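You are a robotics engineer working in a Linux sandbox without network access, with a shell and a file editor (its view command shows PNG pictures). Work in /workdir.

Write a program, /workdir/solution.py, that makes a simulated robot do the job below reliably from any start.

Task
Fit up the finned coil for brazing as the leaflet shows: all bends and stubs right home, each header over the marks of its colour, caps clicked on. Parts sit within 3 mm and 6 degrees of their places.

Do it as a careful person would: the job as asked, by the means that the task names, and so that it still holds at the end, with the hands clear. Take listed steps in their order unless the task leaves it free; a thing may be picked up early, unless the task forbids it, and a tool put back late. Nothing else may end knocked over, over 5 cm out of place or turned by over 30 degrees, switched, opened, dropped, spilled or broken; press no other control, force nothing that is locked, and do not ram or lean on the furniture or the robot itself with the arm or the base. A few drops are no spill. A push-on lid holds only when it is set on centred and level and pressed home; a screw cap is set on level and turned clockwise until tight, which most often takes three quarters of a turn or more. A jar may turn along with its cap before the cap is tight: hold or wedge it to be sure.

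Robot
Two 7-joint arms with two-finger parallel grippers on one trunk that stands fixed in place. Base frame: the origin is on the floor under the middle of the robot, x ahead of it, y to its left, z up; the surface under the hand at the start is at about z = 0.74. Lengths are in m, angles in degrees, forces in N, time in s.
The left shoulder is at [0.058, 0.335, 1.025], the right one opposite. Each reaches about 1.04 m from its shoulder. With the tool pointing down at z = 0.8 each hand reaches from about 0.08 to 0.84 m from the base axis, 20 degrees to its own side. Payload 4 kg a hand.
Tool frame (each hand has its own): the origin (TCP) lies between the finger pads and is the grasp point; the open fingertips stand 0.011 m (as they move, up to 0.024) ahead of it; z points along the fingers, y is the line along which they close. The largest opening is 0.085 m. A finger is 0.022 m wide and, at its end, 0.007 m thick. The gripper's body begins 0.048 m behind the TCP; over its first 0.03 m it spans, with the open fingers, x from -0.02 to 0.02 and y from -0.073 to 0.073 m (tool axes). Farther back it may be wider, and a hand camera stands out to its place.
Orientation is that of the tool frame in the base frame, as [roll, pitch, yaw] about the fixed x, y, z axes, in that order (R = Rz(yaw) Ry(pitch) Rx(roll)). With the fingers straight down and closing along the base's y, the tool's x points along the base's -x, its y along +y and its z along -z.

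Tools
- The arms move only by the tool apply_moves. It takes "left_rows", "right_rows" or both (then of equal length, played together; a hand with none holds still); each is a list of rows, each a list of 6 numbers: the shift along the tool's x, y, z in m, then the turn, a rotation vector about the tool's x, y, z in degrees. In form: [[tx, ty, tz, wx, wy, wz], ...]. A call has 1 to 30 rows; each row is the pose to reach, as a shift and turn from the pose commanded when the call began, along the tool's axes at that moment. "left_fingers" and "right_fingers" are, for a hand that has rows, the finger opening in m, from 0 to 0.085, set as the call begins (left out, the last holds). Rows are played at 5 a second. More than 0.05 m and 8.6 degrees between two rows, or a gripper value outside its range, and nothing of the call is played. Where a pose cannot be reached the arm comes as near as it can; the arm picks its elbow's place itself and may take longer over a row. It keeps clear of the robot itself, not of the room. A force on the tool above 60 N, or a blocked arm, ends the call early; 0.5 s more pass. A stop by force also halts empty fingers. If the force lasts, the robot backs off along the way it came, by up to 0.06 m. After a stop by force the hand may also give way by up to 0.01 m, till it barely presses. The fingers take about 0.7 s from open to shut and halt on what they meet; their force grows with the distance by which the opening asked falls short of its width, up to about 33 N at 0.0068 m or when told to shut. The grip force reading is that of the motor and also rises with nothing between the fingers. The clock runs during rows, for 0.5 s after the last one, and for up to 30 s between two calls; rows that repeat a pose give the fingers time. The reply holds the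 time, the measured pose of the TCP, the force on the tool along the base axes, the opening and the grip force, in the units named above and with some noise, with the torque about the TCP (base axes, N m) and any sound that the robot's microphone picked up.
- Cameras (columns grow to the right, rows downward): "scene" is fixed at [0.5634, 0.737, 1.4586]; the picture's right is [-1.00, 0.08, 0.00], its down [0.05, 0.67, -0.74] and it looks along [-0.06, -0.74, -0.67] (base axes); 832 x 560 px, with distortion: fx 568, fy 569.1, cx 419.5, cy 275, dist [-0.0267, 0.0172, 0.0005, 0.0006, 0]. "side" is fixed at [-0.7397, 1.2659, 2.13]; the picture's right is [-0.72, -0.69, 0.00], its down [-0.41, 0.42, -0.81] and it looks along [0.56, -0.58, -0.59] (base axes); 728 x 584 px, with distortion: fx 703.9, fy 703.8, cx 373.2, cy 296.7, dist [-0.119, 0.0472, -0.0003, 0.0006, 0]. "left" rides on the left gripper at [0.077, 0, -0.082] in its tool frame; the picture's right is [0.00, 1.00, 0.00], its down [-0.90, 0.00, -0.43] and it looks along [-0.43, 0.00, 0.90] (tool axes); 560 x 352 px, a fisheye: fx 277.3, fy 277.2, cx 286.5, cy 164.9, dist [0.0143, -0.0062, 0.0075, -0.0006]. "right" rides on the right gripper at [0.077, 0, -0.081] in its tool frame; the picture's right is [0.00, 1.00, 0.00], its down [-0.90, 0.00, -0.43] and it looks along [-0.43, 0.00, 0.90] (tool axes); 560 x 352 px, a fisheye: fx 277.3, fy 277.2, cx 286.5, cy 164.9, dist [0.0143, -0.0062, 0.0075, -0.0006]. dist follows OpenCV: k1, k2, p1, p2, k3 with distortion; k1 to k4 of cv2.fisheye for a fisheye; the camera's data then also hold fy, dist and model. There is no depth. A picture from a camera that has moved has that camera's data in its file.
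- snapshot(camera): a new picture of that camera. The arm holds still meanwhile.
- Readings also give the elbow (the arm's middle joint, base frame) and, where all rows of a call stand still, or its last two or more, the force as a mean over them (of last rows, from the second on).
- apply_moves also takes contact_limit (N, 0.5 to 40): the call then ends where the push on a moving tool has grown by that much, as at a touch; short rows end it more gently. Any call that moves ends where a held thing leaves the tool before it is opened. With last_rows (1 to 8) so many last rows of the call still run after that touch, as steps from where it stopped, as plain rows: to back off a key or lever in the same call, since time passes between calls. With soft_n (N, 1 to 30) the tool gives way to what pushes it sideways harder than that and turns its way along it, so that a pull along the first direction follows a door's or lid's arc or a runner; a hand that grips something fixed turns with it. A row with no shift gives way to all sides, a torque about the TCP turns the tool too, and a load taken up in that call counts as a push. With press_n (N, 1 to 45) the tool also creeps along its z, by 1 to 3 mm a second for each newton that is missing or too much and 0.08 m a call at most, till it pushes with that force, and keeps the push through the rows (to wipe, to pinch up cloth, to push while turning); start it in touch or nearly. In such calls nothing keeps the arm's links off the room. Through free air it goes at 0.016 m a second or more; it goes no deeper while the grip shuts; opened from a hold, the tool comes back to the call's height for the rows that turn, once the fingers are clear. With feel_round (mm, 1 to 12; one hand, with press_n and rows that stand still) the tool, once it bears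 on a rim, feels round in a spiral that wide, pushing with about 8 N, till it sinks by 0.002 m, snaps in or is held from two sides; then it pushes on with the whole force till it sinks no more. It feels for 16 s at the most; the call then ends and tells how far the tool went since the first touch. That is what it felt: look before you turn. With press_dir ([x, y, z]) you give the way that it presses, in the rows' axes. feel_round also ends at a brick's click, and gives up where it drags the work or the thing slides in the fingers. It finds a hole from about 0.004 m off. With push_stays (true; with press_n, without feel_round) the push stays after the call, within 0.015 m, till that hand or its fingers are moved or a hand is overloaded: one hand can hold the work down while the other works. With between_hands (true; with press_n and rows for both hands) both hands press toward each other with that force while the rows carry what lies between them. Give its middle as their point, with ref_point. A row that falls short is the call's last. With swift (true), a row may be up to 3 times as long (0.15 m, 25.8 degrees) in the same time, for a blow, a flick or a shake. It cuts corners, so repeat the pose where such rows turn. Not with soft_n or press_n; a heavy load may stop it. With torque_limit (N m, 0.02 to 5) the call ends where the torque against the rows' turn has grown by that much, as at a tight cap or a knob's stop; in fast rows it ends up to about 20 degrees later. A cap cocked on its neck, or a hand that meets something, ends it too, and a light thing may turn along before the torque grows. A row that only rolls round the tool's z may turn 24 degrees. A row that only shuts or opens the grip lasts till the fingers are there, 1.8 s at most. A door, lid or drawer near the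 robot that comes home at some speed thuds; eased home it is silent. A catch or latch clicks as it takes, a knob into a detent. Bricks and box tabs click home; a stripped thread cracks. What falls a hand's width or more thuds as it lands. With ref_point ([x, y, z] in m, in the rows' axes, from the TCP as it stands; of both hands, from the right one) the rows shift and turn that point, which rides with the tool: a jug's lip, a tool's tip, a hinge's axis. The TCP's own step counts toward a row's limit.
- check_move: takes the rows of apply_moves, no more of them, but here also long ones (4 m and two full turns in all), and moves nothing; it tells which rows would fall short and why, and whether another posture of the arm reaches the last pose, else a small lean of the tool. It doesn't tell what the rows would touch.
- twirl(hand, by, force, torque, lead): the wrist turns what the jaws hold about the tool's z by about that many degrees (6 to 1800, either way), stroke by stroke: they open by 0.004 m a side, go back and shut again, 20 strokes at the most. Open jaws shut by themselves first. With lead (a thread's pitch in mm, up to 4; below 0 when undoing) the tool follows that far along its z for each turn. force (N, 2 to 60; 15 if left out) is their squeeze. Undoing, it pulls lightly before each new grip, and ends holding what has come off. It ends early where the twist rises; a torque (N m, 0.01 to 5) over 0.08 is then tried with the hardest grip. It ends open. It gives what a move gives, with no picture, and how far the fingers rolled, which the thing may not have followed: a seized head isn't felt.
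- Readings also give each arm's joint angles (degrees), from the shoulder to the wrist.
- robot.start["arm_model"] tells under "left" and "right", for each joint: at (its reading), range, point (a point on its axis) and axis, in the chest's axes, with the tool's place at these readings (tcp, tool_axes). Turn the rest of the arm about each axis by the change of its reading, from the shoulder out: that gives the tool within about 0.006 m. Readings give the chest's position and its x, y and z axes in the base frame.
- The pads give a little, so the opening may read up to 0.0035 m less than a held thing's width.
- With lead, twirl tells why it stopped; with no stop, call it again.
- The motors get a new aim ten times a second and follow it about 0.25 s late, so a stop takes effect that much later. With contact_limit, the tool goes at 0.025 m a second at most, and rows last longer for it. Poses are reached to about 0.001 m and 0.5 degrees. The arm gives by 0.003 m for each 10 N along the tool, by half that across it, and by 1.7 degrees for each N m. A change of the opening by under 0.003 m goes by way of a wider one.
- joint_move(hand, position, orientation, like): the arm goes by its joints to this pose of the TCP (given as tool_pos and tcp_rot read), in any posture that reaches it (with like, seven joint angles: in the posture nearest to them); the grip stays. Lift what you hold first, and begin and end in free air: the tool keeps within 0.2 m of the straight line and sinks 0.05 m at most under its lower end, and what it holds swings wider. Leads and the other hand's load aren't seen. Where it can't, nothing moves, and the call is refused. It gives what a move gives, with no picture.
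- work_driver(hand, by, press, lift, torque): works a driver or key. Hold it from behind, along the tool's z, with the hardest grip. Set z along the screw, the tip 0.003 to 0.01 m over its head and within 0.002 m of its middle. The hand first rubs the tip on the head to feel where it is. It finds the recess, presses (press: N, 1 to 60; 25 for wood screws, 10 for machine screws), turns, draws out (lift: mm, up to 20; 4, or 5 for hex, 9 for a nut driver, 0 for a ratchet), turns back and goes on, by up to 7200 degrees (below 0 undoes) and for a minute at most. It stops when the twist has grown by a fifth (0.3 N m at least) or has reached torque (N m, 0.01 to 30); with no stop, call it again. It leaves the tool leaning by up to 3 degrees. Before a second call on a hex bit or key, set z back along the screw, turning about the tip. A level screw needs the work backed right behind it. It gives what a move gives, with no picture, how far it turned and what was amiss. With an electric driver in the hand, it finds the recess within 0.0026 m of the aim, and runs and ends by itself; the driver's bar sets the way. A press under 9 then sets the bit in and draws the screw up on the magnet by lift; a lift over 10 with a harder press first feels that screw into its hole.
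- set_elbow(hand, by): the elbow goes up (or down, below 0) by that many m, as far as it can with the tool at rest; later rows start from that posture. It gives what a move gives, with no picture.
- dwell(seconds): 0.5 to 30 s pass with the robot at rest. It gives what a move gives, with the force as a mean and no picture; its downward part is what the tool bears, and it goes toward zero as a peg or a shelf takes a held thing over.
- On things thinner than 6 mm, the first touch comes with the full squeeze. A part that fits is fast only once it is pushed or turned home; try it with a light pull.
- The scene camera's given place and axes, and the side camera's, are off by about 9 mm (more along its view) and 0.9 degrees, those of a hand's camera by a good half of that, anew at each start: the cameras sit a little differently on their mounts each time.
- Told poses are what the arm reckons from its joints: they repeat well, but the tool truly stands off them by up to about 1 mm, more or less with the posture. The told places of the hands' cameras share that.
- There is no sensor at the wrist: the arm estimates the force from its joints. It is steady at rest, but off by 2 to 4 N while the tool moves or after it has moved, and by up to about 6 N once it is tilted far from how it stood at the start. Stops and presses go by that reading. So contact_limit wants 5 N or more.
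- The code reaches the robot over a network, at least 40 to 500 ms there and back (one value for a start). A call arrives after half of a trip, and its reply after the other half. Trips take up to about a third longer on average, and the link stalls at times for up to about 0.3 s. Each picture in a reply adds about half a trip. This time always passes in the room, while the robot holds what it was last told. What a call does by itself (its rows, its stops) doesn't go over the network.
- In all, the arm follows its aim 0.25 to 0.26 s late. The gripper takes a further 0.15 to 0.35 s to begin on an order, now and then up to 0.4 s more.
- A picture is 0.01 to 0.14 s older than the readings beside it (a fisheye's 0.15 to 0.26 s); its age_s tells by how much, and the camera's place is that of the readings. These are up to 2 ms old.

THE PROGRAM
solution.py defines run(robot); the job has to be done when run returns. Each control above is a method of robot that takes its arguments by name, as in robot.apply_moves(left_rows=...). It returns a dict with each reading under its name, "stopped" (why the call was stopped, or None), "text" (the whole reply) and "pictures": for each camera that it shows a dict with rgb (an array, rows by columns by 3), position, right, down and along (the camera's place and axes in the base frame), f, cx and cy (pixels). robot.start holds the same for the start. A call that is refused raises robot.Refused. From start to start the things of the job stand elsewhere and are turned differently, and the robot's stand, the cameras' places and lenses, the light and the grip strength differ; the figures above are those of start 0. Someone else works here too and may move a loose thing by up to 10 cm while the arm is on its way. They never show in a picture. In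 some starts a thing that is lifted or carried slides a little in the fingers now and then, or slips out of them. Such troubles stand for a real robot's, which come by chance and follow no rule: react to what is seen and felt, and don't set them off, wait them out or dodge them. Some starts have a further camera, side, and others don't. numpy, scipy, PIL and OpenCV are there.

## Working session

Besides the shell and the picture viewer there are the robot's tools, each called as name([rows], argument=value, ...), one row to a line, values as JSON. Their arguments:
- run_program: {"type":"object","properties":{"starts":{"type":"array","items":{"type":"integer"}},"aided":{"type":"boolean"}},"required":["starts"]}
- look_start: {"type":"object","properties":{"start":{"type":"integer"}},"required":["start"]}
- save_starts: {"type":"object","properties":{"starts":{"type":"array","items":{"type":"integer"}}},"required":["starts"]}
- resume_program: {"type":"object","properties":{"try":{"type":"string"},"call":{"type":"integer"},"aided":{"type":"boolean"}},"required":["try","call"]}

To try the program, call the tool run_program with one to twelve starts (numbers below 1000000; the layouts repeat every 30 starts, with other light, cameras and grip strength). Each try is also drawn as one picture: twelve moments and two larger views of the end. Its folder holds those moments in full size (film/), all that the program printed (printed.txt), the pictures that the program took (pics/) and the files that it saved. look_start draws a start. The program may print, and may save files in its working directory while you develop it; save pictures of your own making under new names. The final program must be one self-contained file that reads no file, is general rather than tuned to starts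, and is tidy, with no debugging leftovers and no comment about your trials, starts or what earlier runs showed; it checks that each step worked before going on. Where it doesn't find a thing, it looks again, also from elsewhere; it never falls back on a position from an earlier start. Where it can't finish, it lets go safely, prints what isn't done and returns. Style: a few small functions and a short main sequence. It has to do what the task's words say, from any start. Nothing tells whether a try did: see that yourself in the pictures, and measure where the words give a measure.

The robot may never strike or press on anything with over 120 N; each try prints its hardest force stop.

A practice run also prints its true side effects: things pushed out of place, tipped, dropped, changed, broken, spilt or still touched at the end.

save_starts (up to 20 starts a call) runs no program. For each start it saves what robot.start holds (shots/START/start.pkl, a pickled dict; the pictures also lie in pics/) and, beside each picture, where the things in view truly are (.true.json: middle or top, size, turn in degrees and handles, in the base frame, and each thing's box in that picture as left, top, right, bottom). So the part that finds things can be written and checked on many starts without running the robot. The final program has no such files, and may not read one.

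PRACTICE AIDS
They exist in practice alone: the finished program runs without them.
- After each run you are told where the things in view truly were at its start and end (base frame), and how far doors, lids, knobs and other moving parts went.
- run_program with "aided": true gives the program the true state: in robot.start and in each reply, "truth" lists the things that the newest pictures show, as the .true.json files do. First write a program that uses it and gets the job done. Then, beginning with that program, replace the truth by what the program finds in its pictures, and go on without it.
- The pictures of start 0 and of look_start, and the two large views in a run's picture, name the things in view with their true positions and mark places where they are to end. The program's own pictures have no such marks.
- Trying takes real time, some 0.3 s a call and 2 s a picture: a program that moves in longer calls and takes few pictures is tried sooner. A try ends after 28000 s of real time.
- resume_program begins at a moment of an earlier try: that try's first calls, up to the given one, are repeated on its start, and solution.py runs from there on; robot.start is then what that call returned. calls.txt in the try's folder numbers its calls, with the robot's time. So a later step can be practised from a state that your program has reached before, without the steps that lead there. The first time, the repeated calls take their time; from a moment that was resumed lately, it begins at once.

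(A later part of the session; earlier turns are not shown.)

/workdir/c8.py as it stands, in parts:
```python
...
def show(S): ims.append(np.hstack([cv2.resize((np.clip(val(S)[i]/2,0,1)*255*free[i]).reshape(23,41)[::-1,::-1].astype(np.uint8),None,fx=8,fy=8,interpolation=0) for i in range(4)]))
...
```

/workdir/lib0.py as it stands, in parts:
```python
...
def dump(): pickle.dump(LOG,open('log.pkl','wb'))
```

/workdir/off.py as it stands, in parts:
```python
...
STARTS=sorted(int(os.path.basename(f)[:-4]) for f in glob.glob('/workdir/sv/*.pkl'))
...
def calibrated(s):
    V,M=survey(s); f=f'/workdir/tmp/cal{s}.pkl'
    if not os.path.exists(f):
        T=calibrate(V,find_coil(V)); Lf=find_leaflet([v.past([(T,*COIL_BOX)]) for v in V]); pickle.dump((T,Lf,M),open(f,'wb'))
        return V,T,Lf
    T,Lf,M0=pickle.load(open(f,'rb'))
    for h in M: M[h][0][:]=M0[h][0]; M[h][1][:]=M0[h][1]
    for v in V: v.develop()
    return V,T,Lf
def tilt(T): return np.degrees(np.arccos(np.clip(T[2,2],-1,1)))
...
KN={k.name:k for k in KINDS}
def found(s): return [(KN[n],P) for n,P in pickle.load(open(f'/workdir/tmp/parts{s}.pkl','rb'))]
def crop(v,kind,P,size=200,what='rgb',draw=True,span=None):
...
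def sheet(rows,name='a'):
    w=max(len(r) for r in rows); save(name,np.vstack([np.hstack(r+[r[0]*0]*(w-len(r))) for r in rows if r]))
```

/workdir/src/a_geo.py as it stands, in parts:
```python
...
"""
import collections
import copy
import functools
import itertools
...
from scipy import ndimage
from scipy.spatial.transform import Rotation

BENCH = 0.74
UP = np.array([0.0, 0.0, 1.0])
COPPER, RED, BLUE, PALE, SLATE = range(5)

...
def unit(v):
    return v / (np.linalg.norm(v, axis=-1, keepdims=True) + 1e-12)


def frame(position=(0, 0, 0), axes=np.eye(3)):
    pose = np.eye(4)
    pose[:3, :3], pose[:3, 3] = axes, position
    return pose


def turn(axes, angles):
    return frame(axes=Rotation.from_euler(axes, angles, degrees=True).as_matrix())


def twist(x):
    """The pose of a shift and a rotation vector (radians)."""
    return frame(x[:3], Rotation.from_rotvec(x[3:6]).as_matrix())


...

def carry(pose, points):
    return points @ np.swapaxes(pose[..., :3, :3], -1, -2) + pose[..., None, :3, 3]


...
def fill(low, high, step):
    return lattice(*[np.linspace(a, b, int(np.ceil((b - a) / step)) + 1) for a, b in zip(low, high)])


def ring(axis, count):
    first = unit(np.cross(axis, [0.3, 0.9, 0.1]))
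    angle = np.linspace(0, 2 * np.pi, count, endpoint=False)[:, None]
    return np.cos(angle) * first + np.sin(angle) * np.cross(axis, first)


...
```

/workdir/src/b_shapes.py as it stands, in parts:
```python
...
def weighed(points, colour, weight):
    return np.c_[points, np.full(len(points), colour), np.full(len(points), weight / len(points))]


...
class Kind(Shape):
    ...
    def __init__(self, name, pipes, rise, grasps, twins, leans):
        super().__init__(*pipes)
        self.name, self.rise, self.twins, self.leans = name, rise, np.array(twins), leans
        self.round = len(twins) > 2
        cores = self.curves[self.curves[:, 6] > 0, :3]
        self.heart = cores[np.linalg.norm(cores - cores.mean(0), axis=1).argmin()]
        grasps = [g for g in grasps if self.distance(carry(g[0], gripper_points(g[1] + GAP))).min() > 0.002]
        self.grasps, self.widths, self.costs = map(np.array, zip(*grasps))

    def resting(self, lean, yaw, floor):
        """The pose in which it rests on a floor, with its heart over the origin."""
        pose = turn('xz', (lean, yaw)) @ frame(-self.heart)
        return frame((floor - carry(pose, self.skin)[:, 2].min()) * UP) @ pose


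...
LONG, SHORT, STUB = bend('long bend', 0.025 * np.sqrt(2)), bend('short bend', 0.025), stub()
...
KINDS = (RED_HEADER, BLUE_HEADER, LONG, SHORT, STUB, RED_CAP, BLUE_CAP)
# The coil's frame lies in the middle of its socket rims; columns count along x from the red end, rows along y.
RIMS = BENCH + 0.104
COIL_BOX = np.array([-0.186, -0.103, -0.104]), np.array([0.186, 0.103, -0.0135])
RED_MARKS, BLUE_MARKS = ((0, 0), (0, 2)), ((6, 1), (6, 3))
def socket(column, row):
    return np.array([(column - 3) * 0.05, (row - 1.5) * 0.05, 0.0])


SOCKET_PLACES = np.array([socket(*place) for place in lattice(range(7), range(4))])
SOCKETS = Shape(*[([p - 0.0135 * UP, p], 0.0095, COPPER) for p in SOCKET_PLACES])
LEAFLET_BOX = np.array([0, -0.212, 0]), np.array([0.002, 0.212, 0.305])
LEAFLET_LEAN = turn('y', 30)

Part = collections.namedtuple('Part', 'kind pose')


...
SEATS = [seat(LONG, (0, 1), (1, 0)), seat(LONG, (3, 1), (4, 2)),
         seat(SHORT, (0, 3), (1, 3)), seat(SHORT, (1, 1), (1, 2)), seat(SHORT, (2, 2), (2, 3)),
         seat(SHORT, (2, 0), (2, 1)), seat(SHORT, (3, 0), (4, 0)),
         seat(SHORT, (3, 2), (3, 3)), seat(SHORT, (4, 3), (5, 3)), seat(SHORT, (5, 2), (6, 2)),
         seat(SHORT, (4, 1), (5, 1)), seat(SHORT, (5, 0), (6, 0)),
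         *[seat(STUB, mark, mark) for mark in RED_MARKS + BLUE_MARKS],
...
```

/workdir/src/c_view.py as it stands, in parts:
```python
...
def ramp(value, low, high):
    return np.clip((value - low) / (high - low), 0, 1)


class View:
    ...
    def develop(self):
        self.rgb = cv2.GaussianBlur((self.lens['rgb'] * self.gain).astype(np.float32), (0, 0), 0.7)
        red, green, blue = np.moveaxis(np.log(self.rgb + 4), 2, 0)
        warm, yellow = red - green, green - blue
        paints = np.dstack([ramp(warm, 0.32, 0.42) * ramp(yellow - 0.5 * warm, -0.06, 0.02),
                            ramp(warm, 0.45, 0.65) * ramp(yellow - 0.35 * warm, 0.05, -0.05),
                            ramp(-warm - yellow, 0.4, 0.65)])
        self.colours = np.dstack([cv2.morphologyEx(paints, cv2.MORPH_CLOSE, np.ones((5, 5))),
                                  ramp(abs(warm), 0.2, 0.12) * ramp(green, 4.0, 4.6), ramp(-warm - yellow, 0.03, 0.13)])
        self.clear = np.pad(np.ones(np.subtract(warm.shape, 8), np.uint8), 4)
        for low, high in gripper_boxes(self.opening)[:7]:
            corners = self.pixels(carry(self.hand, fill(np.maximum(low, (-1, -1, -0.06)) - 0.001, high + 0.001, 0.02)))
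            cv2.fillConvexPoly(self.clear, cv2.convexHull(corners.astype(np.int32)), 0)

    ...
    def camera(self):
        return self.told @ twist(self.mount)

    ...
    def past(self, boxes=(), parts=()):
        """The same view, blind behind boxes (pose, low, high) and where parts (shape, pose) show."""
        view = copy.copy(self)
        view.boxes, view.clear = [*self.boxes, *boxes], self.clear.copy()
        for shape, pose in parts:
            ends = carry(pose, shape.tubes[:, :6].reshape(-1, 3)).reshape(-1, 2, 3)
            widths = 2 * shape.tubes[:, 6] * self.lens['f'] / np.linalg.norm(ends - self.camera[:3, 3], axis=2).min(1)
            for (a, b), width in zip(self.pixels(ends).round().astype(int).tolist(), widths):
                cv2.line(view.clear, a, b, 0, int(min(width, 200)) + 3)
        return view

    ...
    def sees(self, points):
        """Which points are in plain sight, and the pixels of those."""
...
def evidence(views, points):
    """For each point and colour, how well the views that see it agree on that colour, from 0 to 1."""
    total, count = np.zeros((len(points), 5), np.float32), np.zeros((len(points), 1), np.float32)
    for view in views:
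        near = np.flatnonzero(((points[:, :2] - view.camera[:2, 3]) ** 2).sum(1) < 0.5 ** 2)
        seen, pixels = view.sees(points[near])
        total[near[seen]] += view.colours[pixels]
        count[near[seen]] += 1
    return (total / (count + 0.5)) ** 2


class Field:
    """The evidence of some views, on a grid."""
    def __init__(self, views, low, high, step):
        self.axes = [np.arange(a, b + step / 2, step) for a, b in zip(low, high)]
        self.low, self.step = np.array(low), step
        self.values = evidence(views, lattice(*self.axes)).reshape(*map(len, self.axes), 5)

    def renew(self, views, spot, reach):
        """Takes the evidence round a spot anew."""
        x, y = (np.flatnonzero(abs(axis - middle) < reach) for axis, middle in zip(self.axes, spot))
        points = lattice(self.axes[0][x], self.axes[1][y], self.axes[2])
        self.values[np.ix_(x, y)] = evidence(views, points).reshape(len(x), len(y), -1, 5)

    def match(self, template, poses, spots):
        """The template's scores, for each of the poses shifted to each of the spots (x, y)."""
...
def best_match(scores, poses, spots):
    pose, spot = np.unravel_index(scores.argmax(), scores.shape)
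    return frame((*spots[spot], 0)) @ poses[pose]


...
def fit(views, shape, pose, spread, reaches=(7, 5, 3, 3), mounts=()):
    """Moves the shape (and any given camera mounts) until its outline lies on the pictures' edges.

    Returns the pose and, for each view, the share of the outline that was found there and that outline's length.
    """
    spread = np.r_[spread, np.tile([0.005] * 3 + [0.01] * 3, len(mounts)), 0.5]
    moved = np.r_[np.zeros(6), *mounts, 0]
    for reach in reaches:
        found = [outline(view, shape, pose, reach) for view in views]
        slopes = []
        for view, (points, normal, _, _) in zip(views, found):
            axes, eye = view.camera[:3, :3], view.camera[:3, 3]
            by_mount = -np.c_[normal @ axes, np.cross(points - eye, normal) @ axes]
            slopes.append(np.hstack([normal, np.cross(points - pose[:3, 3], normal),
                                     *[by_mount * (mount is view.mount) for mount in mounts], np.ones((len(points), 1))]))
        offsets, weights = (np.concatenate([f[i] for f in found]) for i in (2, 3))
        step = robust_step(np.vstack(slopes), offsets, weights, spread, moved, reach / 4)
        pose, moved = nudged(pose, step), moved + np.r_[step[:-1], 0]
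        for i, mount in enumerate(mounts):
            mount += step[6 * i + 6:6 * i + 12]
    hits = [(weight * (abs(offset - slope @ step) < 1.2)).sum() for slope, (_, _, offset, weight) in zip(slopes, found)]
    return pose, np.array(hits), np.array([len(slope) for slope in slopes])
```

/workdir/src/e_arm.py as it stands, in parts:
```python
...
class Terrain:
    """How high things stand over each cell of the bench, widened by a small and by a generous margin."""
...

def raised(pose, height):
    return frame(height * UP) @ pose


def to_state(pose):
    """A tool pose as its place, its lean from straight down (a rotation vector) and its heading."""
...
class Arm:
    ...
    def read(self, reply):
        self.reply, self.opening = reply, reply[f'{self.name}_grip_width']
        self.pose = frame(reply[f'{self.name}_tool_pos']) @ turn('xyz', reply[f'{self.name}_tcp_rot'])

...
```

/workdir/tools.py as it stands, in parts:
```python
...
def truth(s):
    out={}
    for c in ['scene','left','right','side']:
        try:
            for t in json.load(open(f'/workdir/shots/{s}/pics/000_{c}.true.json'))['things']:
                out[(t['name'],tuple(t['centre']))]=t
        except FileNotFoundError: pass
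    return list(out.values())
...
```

View /workdir/tmp/a.png

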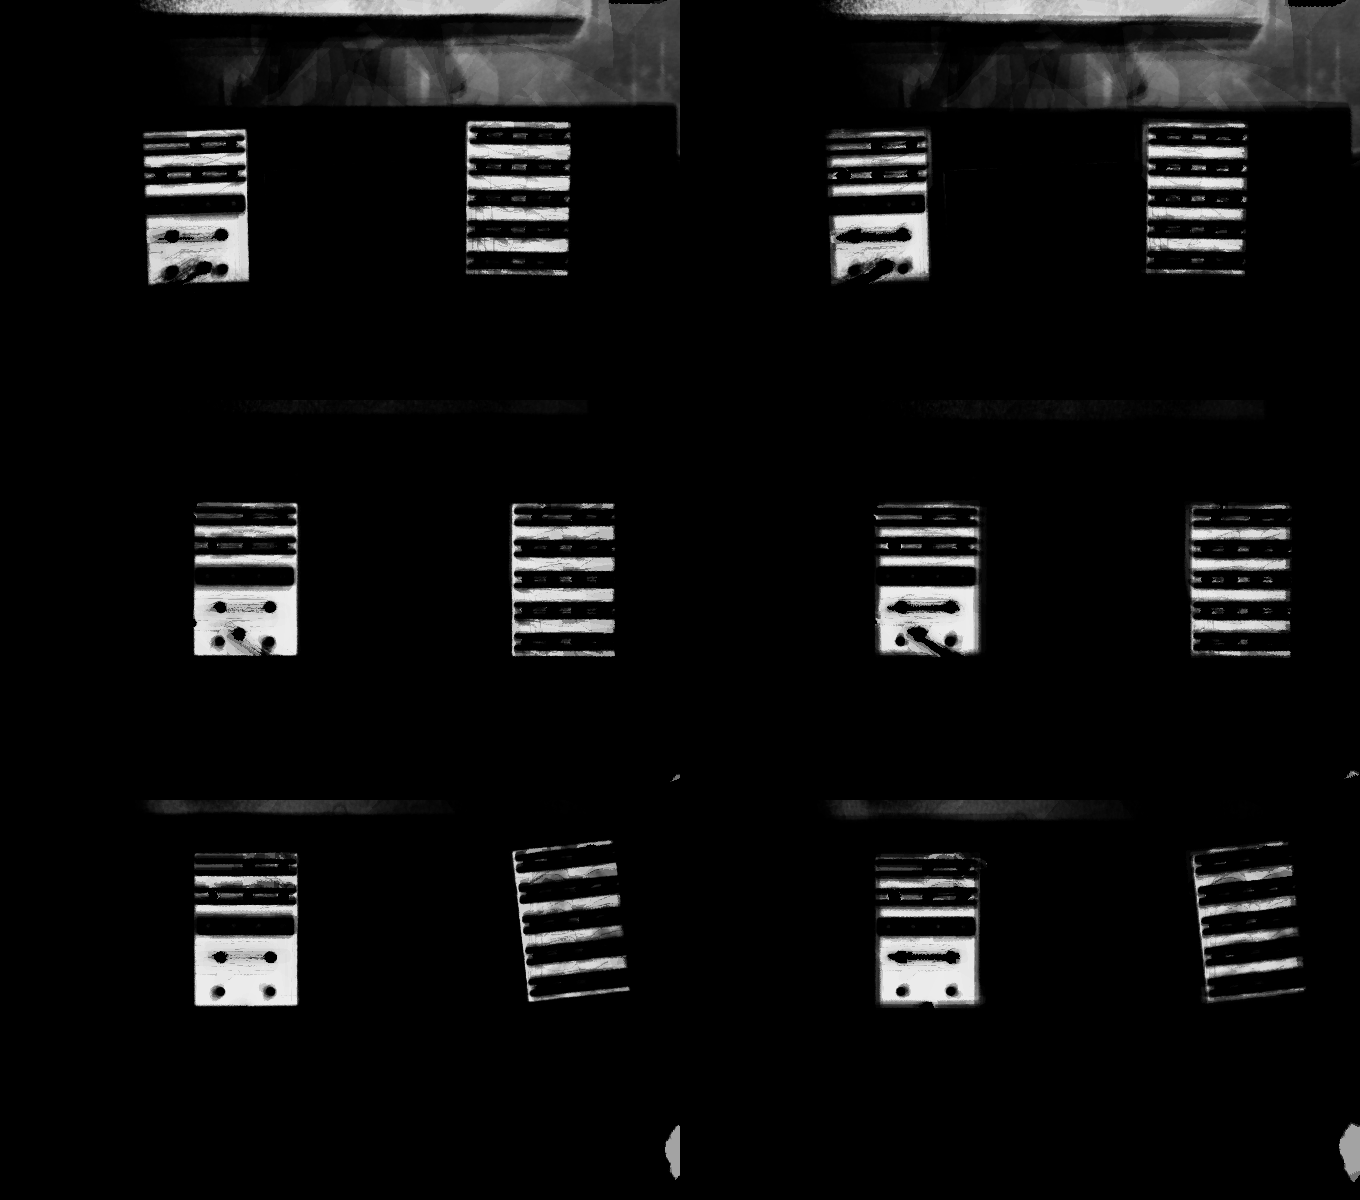

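```bash
cd /workdir && python3 - <<'EOF'
import re
def sub(f,a,b,n=1):
    s=open(f).read(); assert s.count(a)>=1,(f,a); open(f,'w').write(s.replace(a,b) if n==0 else s.replace(a,b,n))
sub('src/a_geo.py','import collections\nimport copy\n','import copy\n')
sub('src/a_geo.py','BENCH = 0.74\n','BENCH, TRAY, RACK = 0.74, 0.749, 0.762\n')
sub('src/a_geo.py','COPPER, RED, BLUE, PALE, SLATE = range(5)','COPPER, RED, BLUE, PALE, SLATE, WOOD = COLOURS = range(6)')
sub('src/a_geo.py','from scipy.spatial','from scipy.sparse.csgraph import dijkstra\nfrom scipy.spatial')
sub('src/a_geo.py','''def carry(pose, points):''','''def raised(pose, height):
    return frame(height * UP) @ pose


def carry(pose, points):''')
sub('src/a_geo.py','''def ring(axis, count):''','''def border(half, step):
    """Points round a level rectangle of these half sizes."""
    points = fill((-half[0], -half[1], 0), (*half, 0), step)
    return points[(abs(points[:, :2]) > np.subtract(half, 1e-6)).any(1)]


def ring(axis, count):''')
sub('src/b_shapes.py',"Part = collections.namedtuple('Part', 'kind pose')\n",'''
class Part:
    def __init__(self, kind, pose):
        self.kind, self.pose = kind, pose

    @property
    def spot(self):
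        return carry(self.pose, self.kind.heart)[0, :2]
''')
sub('src/b_shapes.py',"LEAFLET_LEAN = turn('y', 30)\n","LEAFLET_LEAN = turn('y', 30)\nTRAY_HALF = np.array([0.155, 0.1025])\n")
sub('src/c_view.py','''        self.colours = np.dstack([cv2.morphologyEx(paints, cv2.MORPH_CLOSE, np.ones((5, 5))),
                                  ramp(abs(warm), 0.2, 0.12) * ramp(green, 4.0, 4.6), ramp(-warm - yellow, 0.03, 0.13)])''',
'''        pale, slate = ramp(abs(warm), 0.2, 0.12) * ramp(green, 4.0, 4.6), ramp(-warm - yellow, 0.03, 0.13)
        self.colours = np.dstack([cv2.morphologyEx(paints, cv2.MORPH_CLOSE, np.ones((5, 5))), pale, slate, 1 - slate])''')
sub('src/c_view.py','np.zeros((len(points), 5), np.float32)','np.zeros((len(points), len(COLOURS)), np.float32)')
sub('src/c_view.py','reshape(*map(len, self.axes), 5)','reshape(*map(len, self.axes), -1)')
sub('src/c_view.py','reshape(len(x), len(y), -1, 5)','reshape(len(x), len(y), -1, len(COLOURS))')
sub('src/c_view.py','''and where parts (shape, pose) show."""''','''and where parts show."""''')
sub('src/c_view.py','''        for shape, pose in parts:
            ends = carry(pose, shape.tubes[:, :6].reshape(-1, 3)).reshape(-1, 2, 3)
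            widths = 2 * shape.tubes[:, 6] *''','''        for part in parts:
            ends = carry(part.pose, part.kind.tubes[:, :6].reshape(-1, 3)).reshape(-1, 2, 3)
            widths = 2 * part.kind.tubes[:, 6] *''')
sub('src/e_arm.py','''def raised(pose, height):
    return frame(height * UP) @ pose


''','')
sub('off.py',"def found(s): return [(KN[n],P) for","def found(s): return [Part(KN[n],P) for")
EOF
cat > src/d_find.py <<'EOF'


# ---------------------------------------------------------------- finding things

AREA = np.array([0.14, -0.72]), np.array([0.94, 0.64])
FLAT = (0.01, 0.01, 1e-5, 1e-5, 1e-5, 0.1)
UPRIGHT = (0.006, 0.006, 0.006, 1e-5, 1e-5, 0.15)
FREE = (0.006, 0.006, 0.006, 0.15, 0.15, 0.15)


def close_to(views, spot, reach=0.45):
    return [view for view in views if np.linalg.norm(view.camera[:2, 3] - spot) < reach]


def find_coil(views):
    """The coil's pose, roughly, from its pale plate, its sockets and its marks; None if it isn't in sight."""
    field = Field(views, (*AREA[0], PLATE), (*AREA[1], PLATE), 0.005)
    marks = [np.vstack([socket(*place) + 0.015 * ring(UP, 6) for place in places]) for places in (RED_MARKS, BLUE_MARKS)]
    template = np.r_[weighed(fill((-0.175, -0.095, 0), (0.175, 0.095, 0), 0.051), PALE, 1), weighed(SOCKET_PLACES, PALE, -0.7),
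                     weighed(border((0.205, 0.122), 0.03), PALE, -0.7), weighed(marks[0], RED, 0.5), weighed(marks[1], BLUE, 0.5)]
    pale = ndimage.uniform_filter(field.values[:, :, 0, PALE], 30)
    spots = np.argwhere(pale >= 0.4 * pale.max()) * field.step + AREA[0]
    poses = np.array([raised(turn('z', yaw), PLATE) for yaw in range(0, 360, 3)])
    scores = field.match(template, poses, spots)
    return raised(best_match(scores, poses, spots), RIMS - PLATE) if scores.max() > 0.25 else None


def calibrate(views, coil):
    """Corrects the cameras' mounts on the grid of sockets and their colours on the bare plate."""
    mounts = list({id(view.mount): view.mount for view in views}.values())
    coil = fit(close_to(views, coil[:2, 3], 0.4), SOCKETS, coil, FLAT, (8, 8, 6, 4, 3, 3), mounts)[0]
    plate = carry(coil, fill((-0.125, -0.05, PLATE - RIMS), (0.125, 0.05, PLATE - RIMS), 0.0501))
    for mount in mounts:
        own = [view for view in views if view.mount is mount]
        white = np.median(np.vstack([view.rgb[view.sees(plate)[1]] for view in own]), axis=0)
        own[0].gain *= np.clip(white[1] / white, 0.85, 1.15)
    for view in views:
        view.develop()


def find_leaflet(views):
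    """The pose of the leaflet's face, from the middle of its lower edge; None if it isn't in sight."""
    field = Field(views, (0.3, -0.6, BENCH), (1.15, 0.6, BENCH + 0.28), 0.01)
    around = fill((0, -0.232, -0.02), (0, 0.232, 0.22), 0.03)
    template = np.r_[weighed(fill((0, -0.2, 0.012), (0, 0.2, 0.2), 0.04), PALE, 1),
                     weighed(around[(abs(around[:, 1]) > 0.23) | (around[:, 2] < 0)], PALE, -1)]
    poses = np.array([raised(turn('z', yaw), BENCH) @ LEAFLET_LEAN for yaw in range(-45, 46, 3)])
    spots = fill((0.4, -0.35), (1.0, 0.35), 0.01)
    scores = field.match(template, poses, spots)
    return best_match(scores, poses, spots) if scores.max() > 0.2 else None


def find_trays(views):
    """Yields points that cover the slate trays and the wooden racks on them."""
    field = Field(views, (*AREA[0], TRAY), (*AREA[1], TRAY), 0.0025)
    template = np.r_[weighed(fill((*-TRAY_HALF, 0), (*TRAY_HALF, 0), 0.023), SLATE, 1),
                     weighed(border(TRAY_HALF - 0.003, 0.017), SLATE, 1), weighed(border(TRAY_HALF + 0.003, 0.017), SLATE, -2)]
    slate = ndimage.uniform_filter(field.values[:, :, 0, SLATE], 80)
    poses = np.array([raised(turn('z', yaw), TRAY) for yaw in np.arange(0, 180, 1.5)])
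    spots = np.argwhere(slate > 0.15) * field.step + AREA[0]
    scores = field.match(template, poses, spots)
    while len(spots) and scores.max() > 0.3:
        tray = best_match(scores, poses, spots)
        scores[:, np.linalg.norm(spots - tray[:2, 3], axis=1) < 0.3] = 0
        top = carry(tray, fill((*-TRAY_HALF, 0), (*TRAY_HALF, 0), 0.0014))
        racks = top + (RACK - TRAY) * UP
        yield np.r_[top, racks[evidence(views, racks)[:, WOOD] > 0.55]]


def likeness(views, kind, pose):
    points, colour, weight = np.hsplit(kind.template, (3, 4))
    return float(weight[:, 0] @ np.take_along_axis(evidence(views, carry(pose, points)), colour.astype(int), 1)[:, 0])


def lean_of(pose):
    return np.degrees(np.arccos(np.clip(pose[2, 2], -1, 1)))


def straightened(kind, pose, lean=0):
    """The pose turned about the part's heart until it leans by that many degrees."""
    axis = unit(np.cross(pose[:3, 2], UP))
    heart = frame(carry(pose, kind.heart)[0])
    return heart @ twist(np.r_[0, 0, 0, axis * np.radians(lean_of(pose) - lean)]) @ np.linalg.inv(heart) @ pose


def tidied(views, kind, pose):
    """The part at a fitted pose: stood upright if that looks as good, and a round one spun so that its y is level."""
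    if kind is STUB and pose[2, 2] < 0:
        pose = pose @ kind.twins[-1]
    if lean_of(pose) < 12:
        upright, share = fit(views, kind, straightened(kind, pose), UPRIGHT, (4, 3, 3))
        if share > fit(views, kind, pose, FREE, (3,))[1] - 0.04:
            return Part(kind, upright)
    return Part(kind, pose @ turn('z', kind.round * np.degrees(np.arctan2(pose[2, 1], pose[2, 0]))))


def find_parts(views, wanted, area, floors):
    """Yields, best first, up to wanted[kind] parts that rest on or near one of the floors."""
    field = Field(views, (*area[0], floors[0] + 0.004), (*area[1], floors[0] + 0.08), 0.004)
    for kind, count in wanted.items():
        rests = np.array([kind.resting(lean, yaw, floor) for lean in kind.leans for floor in floors for yaw in range(0, 360, 12)])
        spots = np.argwhere(field.values[..., kind.colour].max(2) > 0.3) * field.step + field.low[:2]
        scores, misses = field.match(kind.template, rests, spots), 0
        while count and misses < 4 and len(spots) and scores.max() > 0.15:
            spot = spots[scores.max(0).argmax()]
            distance, near = np.linalg.norm(spots - spot, axis=1), close_to(views, spot)
            local = np.split(scores * (distance < 0.02), len(kind.leans))
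            tries = [fit(near, kind, best_match(score, poses, spots), FREE)
                     for score, poses in zip(local, np.split(rests, len(kind.leans))) if score.max() > 0.6 * scores.max()]
            pose, share = max(tries, key=lambda found: likeness(near, kind, found[0]) + found[1])
            if share < 0.5 or likeness(near, kind, pose) < 0.15:
                scores[:, distance < 0.02], misses = 0, misses + 1
                continue
            part, count = tidied(near, kind, pose), count - 1
            views = [view.past(parts=[part]) for view in views]
            field.renew(close_to(views, spot, 0.6), spot, 0.11)
            scores[:, distance < 0.14] = field.match(kind.template, rests, spots[distance < 0.14])
            yield part
EOF
python3 - <<'EOF'
def sub(f,a,b,n=1):
    s=open(f).read(); assert s.count(a)>=1,(f,a); open(f,'w').write(s.replace(a,b,n))
import os; os.chdir('/workdir')
sub('src/b_shapes.py','RIMS = BENCH + 0.104\nCOIL_BOX = np.array([-0.186, -0.103, -0.104]), np.array([0.186, 0.103, -0.0135])','PLATE, RIMS = BENCH + 0.0905, BENCH + 0.104\nCOIL_BOX = np.array([-0.186, -0.103, BENCH - RIMS]), np.array([0.186, 0.103, PLATE - RIMS])')
sub('src/b_shapes.py','[p - 0.0135 * UP, p]','[p + (PLATE - RIMS) * UP, p]')
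sub('src/b_shapes.py','self.round = len(twins) > 2','self.round, self.colour = len(twins) > 2, pipes[0][2]')
sub('src/c_view.py','''    Returns the pose and, for each view, the share of the outline that was found there and that outline's length.''','''    Returns the pose and the share of the outline that was found there.''')
sub('src/c_view.py','''    hits = [(weight * (abs(offset - slope @ step) < 1.2)).sum() for slope, (_, _, offset, weight) in zip(slopes, found)]
    return pose, np.array(hits), np.array([len(slope) for slope in slopes])''','''    return pose, weights @ (abs(offsets - np.vstack(slopes) @ step) < 1.2) / max(len(weights), 12)''')
sub('off.py',"T=calibrate(V,find_coil(V));","T=find_coil(V); calibrate(V,T); T=fit(close_to(V,T[:2,3],.4),SOCKETS,T,FLAT)[0];")
EOF
cat > c5.py <<'EOF'
from off import *
from multiprocessing import Pool
def one(s):
    V,T,Lf=calibrated(s); sc=[(T,*COIL_BOX),(Lf,*LEAFLET_BOX)]
    t0=time.time(); V=[v.past(sc) for v in V]
    F=list(find_parts(V,{k:sum(x.kind is k for x in SEATS) for k in KINDS},AREA,(BENCH,TRAY,RACK))); tr=truth(s)
    t1=time.time(); G=list(find_trays([v.past(parts=F) for v in V]))
    o=f'{s} {t1-t0:.0f}s {time.time()-t1:.0f}s n={len(F)} trays={len(G)}'
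    for p in F:
        k,P=p.kind,p.pose
        mid=carry(P,(k.skin.min(0)+k.skin.max(0))/2)[0]
        cand=[t for t in tr if t['name'].startswith(k.name)]
        t=min(cand,key=lambda t:np.linalg.norm(mid-t['centre'])) if cand else None
        e=np.linalg.norm(mid-t['centre']) if t else 1
        if e<.003 and tilt(P)<1 and t['tilt']==0: continue
        o+=f' {k.name[:1]+k.name.split()[-1][:2]}(t{tilt(P):.0f} '+(f'T{t["tilt"]} e{e*1e3:.1f})' if e<.02 else f'z{P[2,3]:.3f})')
    pickle.dump([(p.kind.name,p.pose) for p in F],open(f'tmp/parts{s}.pkl','wb')); pickle.dump(G,open(f'tmp/trays{s}.pkl','wb'))
    g=Terrain(np.full(Terrain.SHAPE,BENCH,np.float32),G+[carry(p.pose,p.kind.skin) for p in F]).tight
    return o,cv2.cvtColor(np.clip((g[70:470,90:770]-.73)*4000,0,255).astype(np.uint8),cv2.COLOR_GRAY2RGB)
if __name__=='__main__':
    ims=[]
    for o,g in Pool(2).imap(one,list(map(int,sys.argv[1:])) or STARTS): print(o); ims.append(cv2.resize(g,None,fx=.7,fy=.7,interpolation=cv2.INTER_AREA))
    sheet([ims[i:i+4] for i in range(0,len(ims),4)])
EOF
OMP_NUM_THREADS=1 python3 c5.py
```

```text
0 10s 9s n=20 trays=4 rhe(t0 z0.749) bhe(t6 z0.744) sst(t0 z0.739) sst(t0 T0 e5.6) rca(t0 z0.739) bca(t0 z0.760)
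1 10s 4s n=20 trays=2 rhe(t0 z0.751) bhe(t0 z0.751) sbe(t9 T11 e1.1) sst(t0 z0.740) sst(t86 T90 e2.0) sst(t88 T90 e2.0) rca(t18 z0.746) bca(t0 z0.762)
2 10s 4s n=20 trays=2 rhe(t0 z0.750) bhe(t0 z0.750) sst(t84 z0.742) rca(t0 z0.741) bca(t0 z0.761)
3 11s 3s n=20 trays=2 rhe(t0 z0.749) bhe(t0 z0.739) sst(t0 z0.739) sst(t29 T31 e2.1) rca(t0 z0.740) bca(t0 z0.759)
4 11s 4s n=20 trays=2 rhe(t0 z0.750) bhe(t0 z0.750) sbe(t3 T0 e2.0) sst(t0 z0.739) rca(t0 z0.741) bca(t0 z0.761)
5 11s 3s n=20 trays=2 rhe(t0 z0.750) bhe(t5 z0.746) sst(t0 z0.738) rca(t0 z0.742) bca(t0 z0.761)
6 11s 3s n=20 trays=2 rhe(t0 z0.750) bhe(t6 z0.745) sbe(t10 T12 e1.2) sst(t0 z0.738) rca(t16 z0.744) bca(t0 z0.760)
7 10s 3s n=20 trays=2 rhe(t0 z0.749) bhe(t0 z0.748) sst(t0 z0.740) sst(t84 T90 e1.7) rca(t0 z0.740) bca(t0 z0.761)
8 11s 3s n=20 trays=2 rhe(t0 z0.750) bhe(t5 z0.746) lbe(t6 T7 e1.3) sst(t0 z0.739) rca(t0 z0.740) bca(t0 z0.740)
9 10s 4s n=19 trays=2 rhe(t0 z0.750) bhe(t0 z0.740) sbe(t9 z0.757) sst(t0 z0.739) sst(t90 z0.771) rca(t90 z0.750) bca(t0 z0.760)
10 12s 4s n=20 trays=2 rhe(t0 z0.750) bhe(t0 z0.739) lbe(t8 T7 e1.3) sbe(t10 T0 e5.6) sst(t0 z0.739) rca(t0 z0.760) bca(t0 z0.760)
11 11s 4s n=20 trays=2 rhe(t0 z0.750) bhe(t6 z0.746) sbe(t3 T0 e1.1) sst(t0 z0.739) rca(t0 z0.741) bca(t0 z0.761)
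12 11s 4s n=20 trays=2 rhe(t0 z0.749) bhe(t99 z0.759) sst(t84 T90 e2.4) sst(t85 z0.744) rca(t0 z0.743) bca(t0 z0.760)
29 11s 3s n=20 trays=2 rhe(t0 z0.750) bhe(t0 z0.740) sst(t81 z0.747) rca(t0 z0.762) bca(t0 z0.761)
```

View /workdir/tmp/a.png

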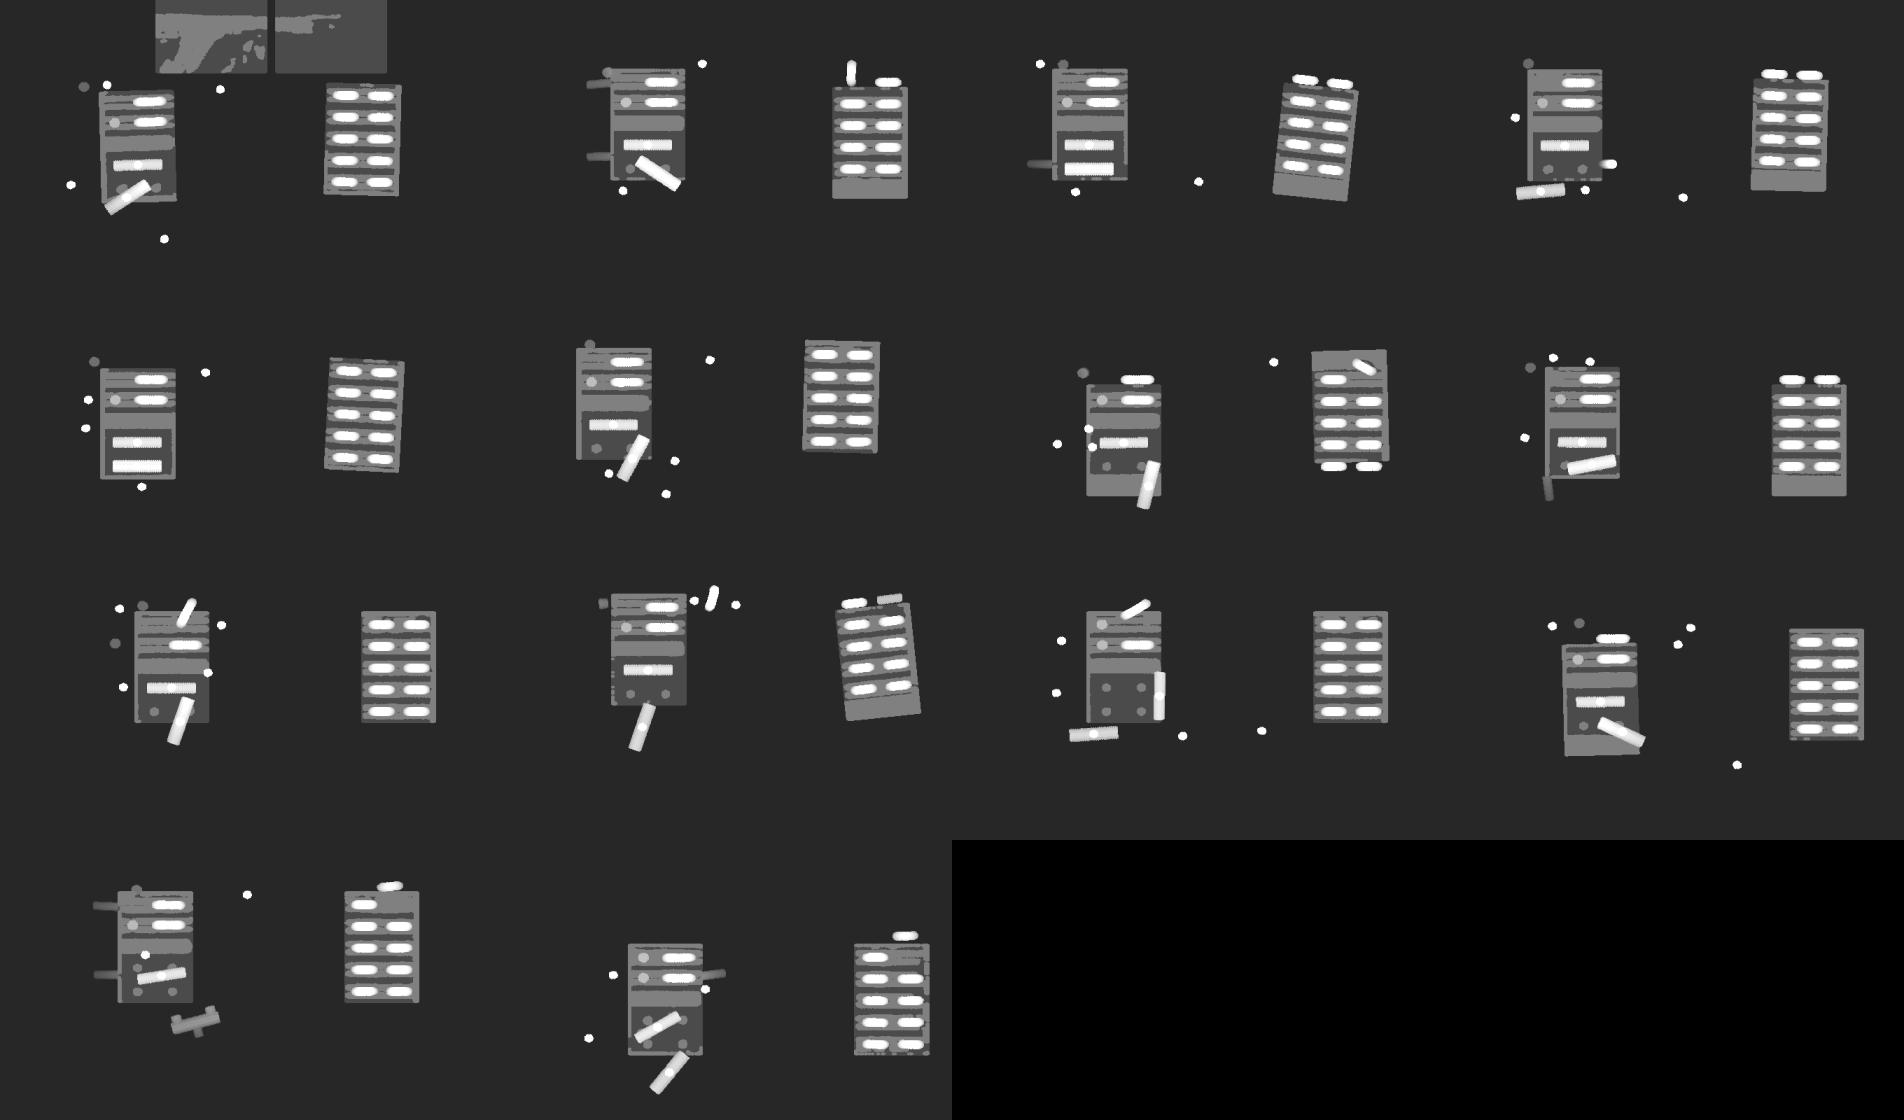

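```bash
cd /workdir && python3 - <<'EOF'
s=open('src/d_find.py').read()
i=s.index('def find_trays'); 
s=s[:i]+'''def find_trays(views):
    """Yields points that cover the slate trays and the wooden racks on them."""
    field = Field(views, (*AREA[0], TRAY), (*AREA[1], TRAY), 0.002)
    slate = cv2.morphologyEx(np.uint8(field.values[:, :, 0, SLATE] > 0.6), cv2.MORPH_CLOSE, np.ones((25, 25)))
    for contour in cv2.findContours(slate, cv2.RETR_EXTERNAL, cv2.CHAIN_APPROX_SIMPLE)[0]:
        middle, size, yaw = cv2.minAreaRect(contour[..., ::-1])
        half = np.r_[size, 0] * field.step / 2
        if 0.08 < half[:2].min() and half.max() < 0.18:
            top = carry(frame(field.low + np.r_[middle, 0] * field.step) @ turn('z', yaw), fill(-half, half, 0.0014))
            racks = top + (RACK - TRAY) * UP
            yield np.r_[top, racks[evidence(views, racks)[:, WOOD] > 0.55]]


def likeness(views, kind, pose):
    points, colour, weight = np.hsplit(kind.template, (3, 4))
    return float(weight[:, 0] @ np.take_along_axis(evidence(views, carry(pose, points)), colour.astype(int), 1)[:, 0])


def fit_resting(views, kind, pose):
    """Fits a part from a resting pose; it keeps that lean unless another looks clearly better."""
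    level, free = fit(views, kind, pose, LEVEL), fit(views, kind, pose, FREE)
    return level if level[1] > free[1] - 0.03 else free


def find_parts(views, wanted, area, floors):
    """Yields up to wanted[kind] parts that rest on or near one of the floors, the clearest first."""
    field = Field(views, (*area[0], floors[0] + 0.004), (*area[1], floors[0] + 0.08), 0.004)
    for least, kind in itertools.product((0.63, 0.5), KINDS):
        if not wanted[kind]:
            continue
        rests = np.array([kind.resting(lean, yaw, floor) for lean in kind.leans for floor in floors for yaw in range(0, 360, 12)])
        spots = np.argwhere(field.values[..., kind.colour].max(2) > 0.3) * field.step + field.low[:2]
        scores, misses = field.match(kind.template, rests, spots), 0
        while wanted[kind] and misses < 4 and len(spots) and scores.max() > 0.15:
            spot = spots[scores.max(0).argmax()]
            distance, near = np.linalg.norm(spots - spot, axis=1), close_to(views, spot)
            local = np.split(scores * (distance < 0.02), len(kind.leans))
            tries = [fit_resting(near, kind, best_match(score, poses, spots))
                     for score, poses in zip(local, np.split(rests, len(kind.leans))) if score.max() > 0.6 * scores.max()]
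            pose, share = max(tries, key=lambda found: likeness(near, kind, found[0]) + found[1])
            if share < least or likeness(near, kind, pose) < 0.15:
                scores[:, distance < 0.02], misses = 0, misses + 1
                continue
            part = Part(kind, pose)
            views = [view.past(parts=[part]) for view in views]
            field.renew(close_to(views, spot, 0.6), spot, 0.11)
            scores[:, distance < 0.14] = field.match(kind.template, rests, spots[distance < 0.14])
            wanted[kind] -= 1
            yield part
'''
s=s.replace('UPRIGHT = ','LEVEL = ')
open('src/d_find.py','w').write(s)
s=open('src/b_shapes.py').read().replace("TRAY_HALF = np.array([0.155, 0.1025])\n",""); open('src/b_shapes.py','w').write(s)
s=open('src/a_geo.py').read()
i=s.index('def border'); j=s.index('def ring')
open('src/a_geo.py','w').write(s)
EOF
OMP_NUM_THREADS=1 python3 c5.py
```

```text
0 12s 1s n=20 trays=2 rhe(t0 z0.749) bhe(t6 z0.744) sst(t0 z0.740) sst(t6 T0 e4.8) rca(t0 z0.740) bca(t0 z0.760) sbe(t4 T0 e1.3)
1 13s 1s n=20 trays=2 rhe(t0 z0.751) bhe(t0 z0.751) sbe(t9 T11 e1.1) sst(t0 z0.740) sst(t1 T0 e1.4) sst(t94 T90 e2.0) sst(t87 T90 e1.9) rca(t18 z0.746) bca(t0 z0.762)
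2 11s 1s n=20 trays=2 rhe(t0 z0.750) bhe(t0 z0.750) sst(t2 T0 e0.7) sst(t84 z0.742) sst(t5 T0 e1.2) rca(t0 z0.742) bca(t0 z0.761)
3 12s 1s n=20 trays=2 rhe(t0 z0.749) bhe(t0 z0.739) sst(t0 z0.740) sst(t2 T0 e1.7) sst(t29 T31 e2.1) rca(t0 z0.741) bca(t0 z0.759)
4 11s 1s n=20 trays=2 rhe(t0 z0.750) bhe(t0 z0.750) sst(t0 z0.739) sst(t5 T0 e1.6) sst(t2 T0 e1.5) rca(t0 z0.742) bca(t0 z0.761)
5 11s 1s n=20 trays=2 rhe(t0 z0.750) bhe(t5 z0.746) sst(t0 z0.738) sst(t2 T0 e1.5) rca(t0 z0.743) bca(t0 z0.761)
6 12s 1s n=20 trays=2 rhe(t0 z0.750) bhe(t6 z0.745) sbe(t2 T0 e0.9) sst(t3 T0 e0.7) sst(t0 z0.739) rca(t16 z0.744) bca(t0 z0.760) sbe(t10 T12 e1.2)
7 13s 1s n=20 trays=2 rhe(t0 z0.749) sst(t3 z0.741) sst(t84 T90 e1.7) rca(t0 z0.741) bca(t0 z0.761) bhe(t0 z0.748)
8 11s 1s n=20 trays=2 rhe(t0 z0.750) bhe(t5 z0.746) lbe(t6 T7 e1.3) sst(t0 z0.739) sst(t3 T0 e1.1) rca(t0 z0.741) bca(t0 z0.741)
9 12s 1s n=20 trays=2 rhe(t0 z0.750) bhe(t0 z0.740) sst(t3 T0 e1.4) sst(t2 z0.740) rca(t90 z0.750) bca(t0 z0.760)
10 12s 1s n=20 trays=2 rhe(t0 z0.750) bhe(t0 z0.740) lbe(t8 T7 e1.3) sst(t0 z0.739) rca(t0 z0.760) bca(t0 z0.760)
11 12s 1s n=20 trays=2 rhe(t0 z0.750) bhe(t6 z0.746) sbe(t3 T0 e1.1) sst(t0 z0.739) sst(t2 T0 e1.5) sst(t3 T0 e1.3) rca(t0 z0.741) bca(t0 z0.761)
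12 13s 1s n=20 trays=2 rhe(t0 z0.749) bhe(t99 z0.758) sst(t96 T90 e2.4) sst(t85 z0.744) rca(t8 z0.743) bca(t0 z0.760)
29 16s 1s n=20 trays=2 rhe(t0 z0.750) sst(t81 z0.747) rca(t0 z0.762) bca(t8 z0.762) bhe(t0 z0.741)
```

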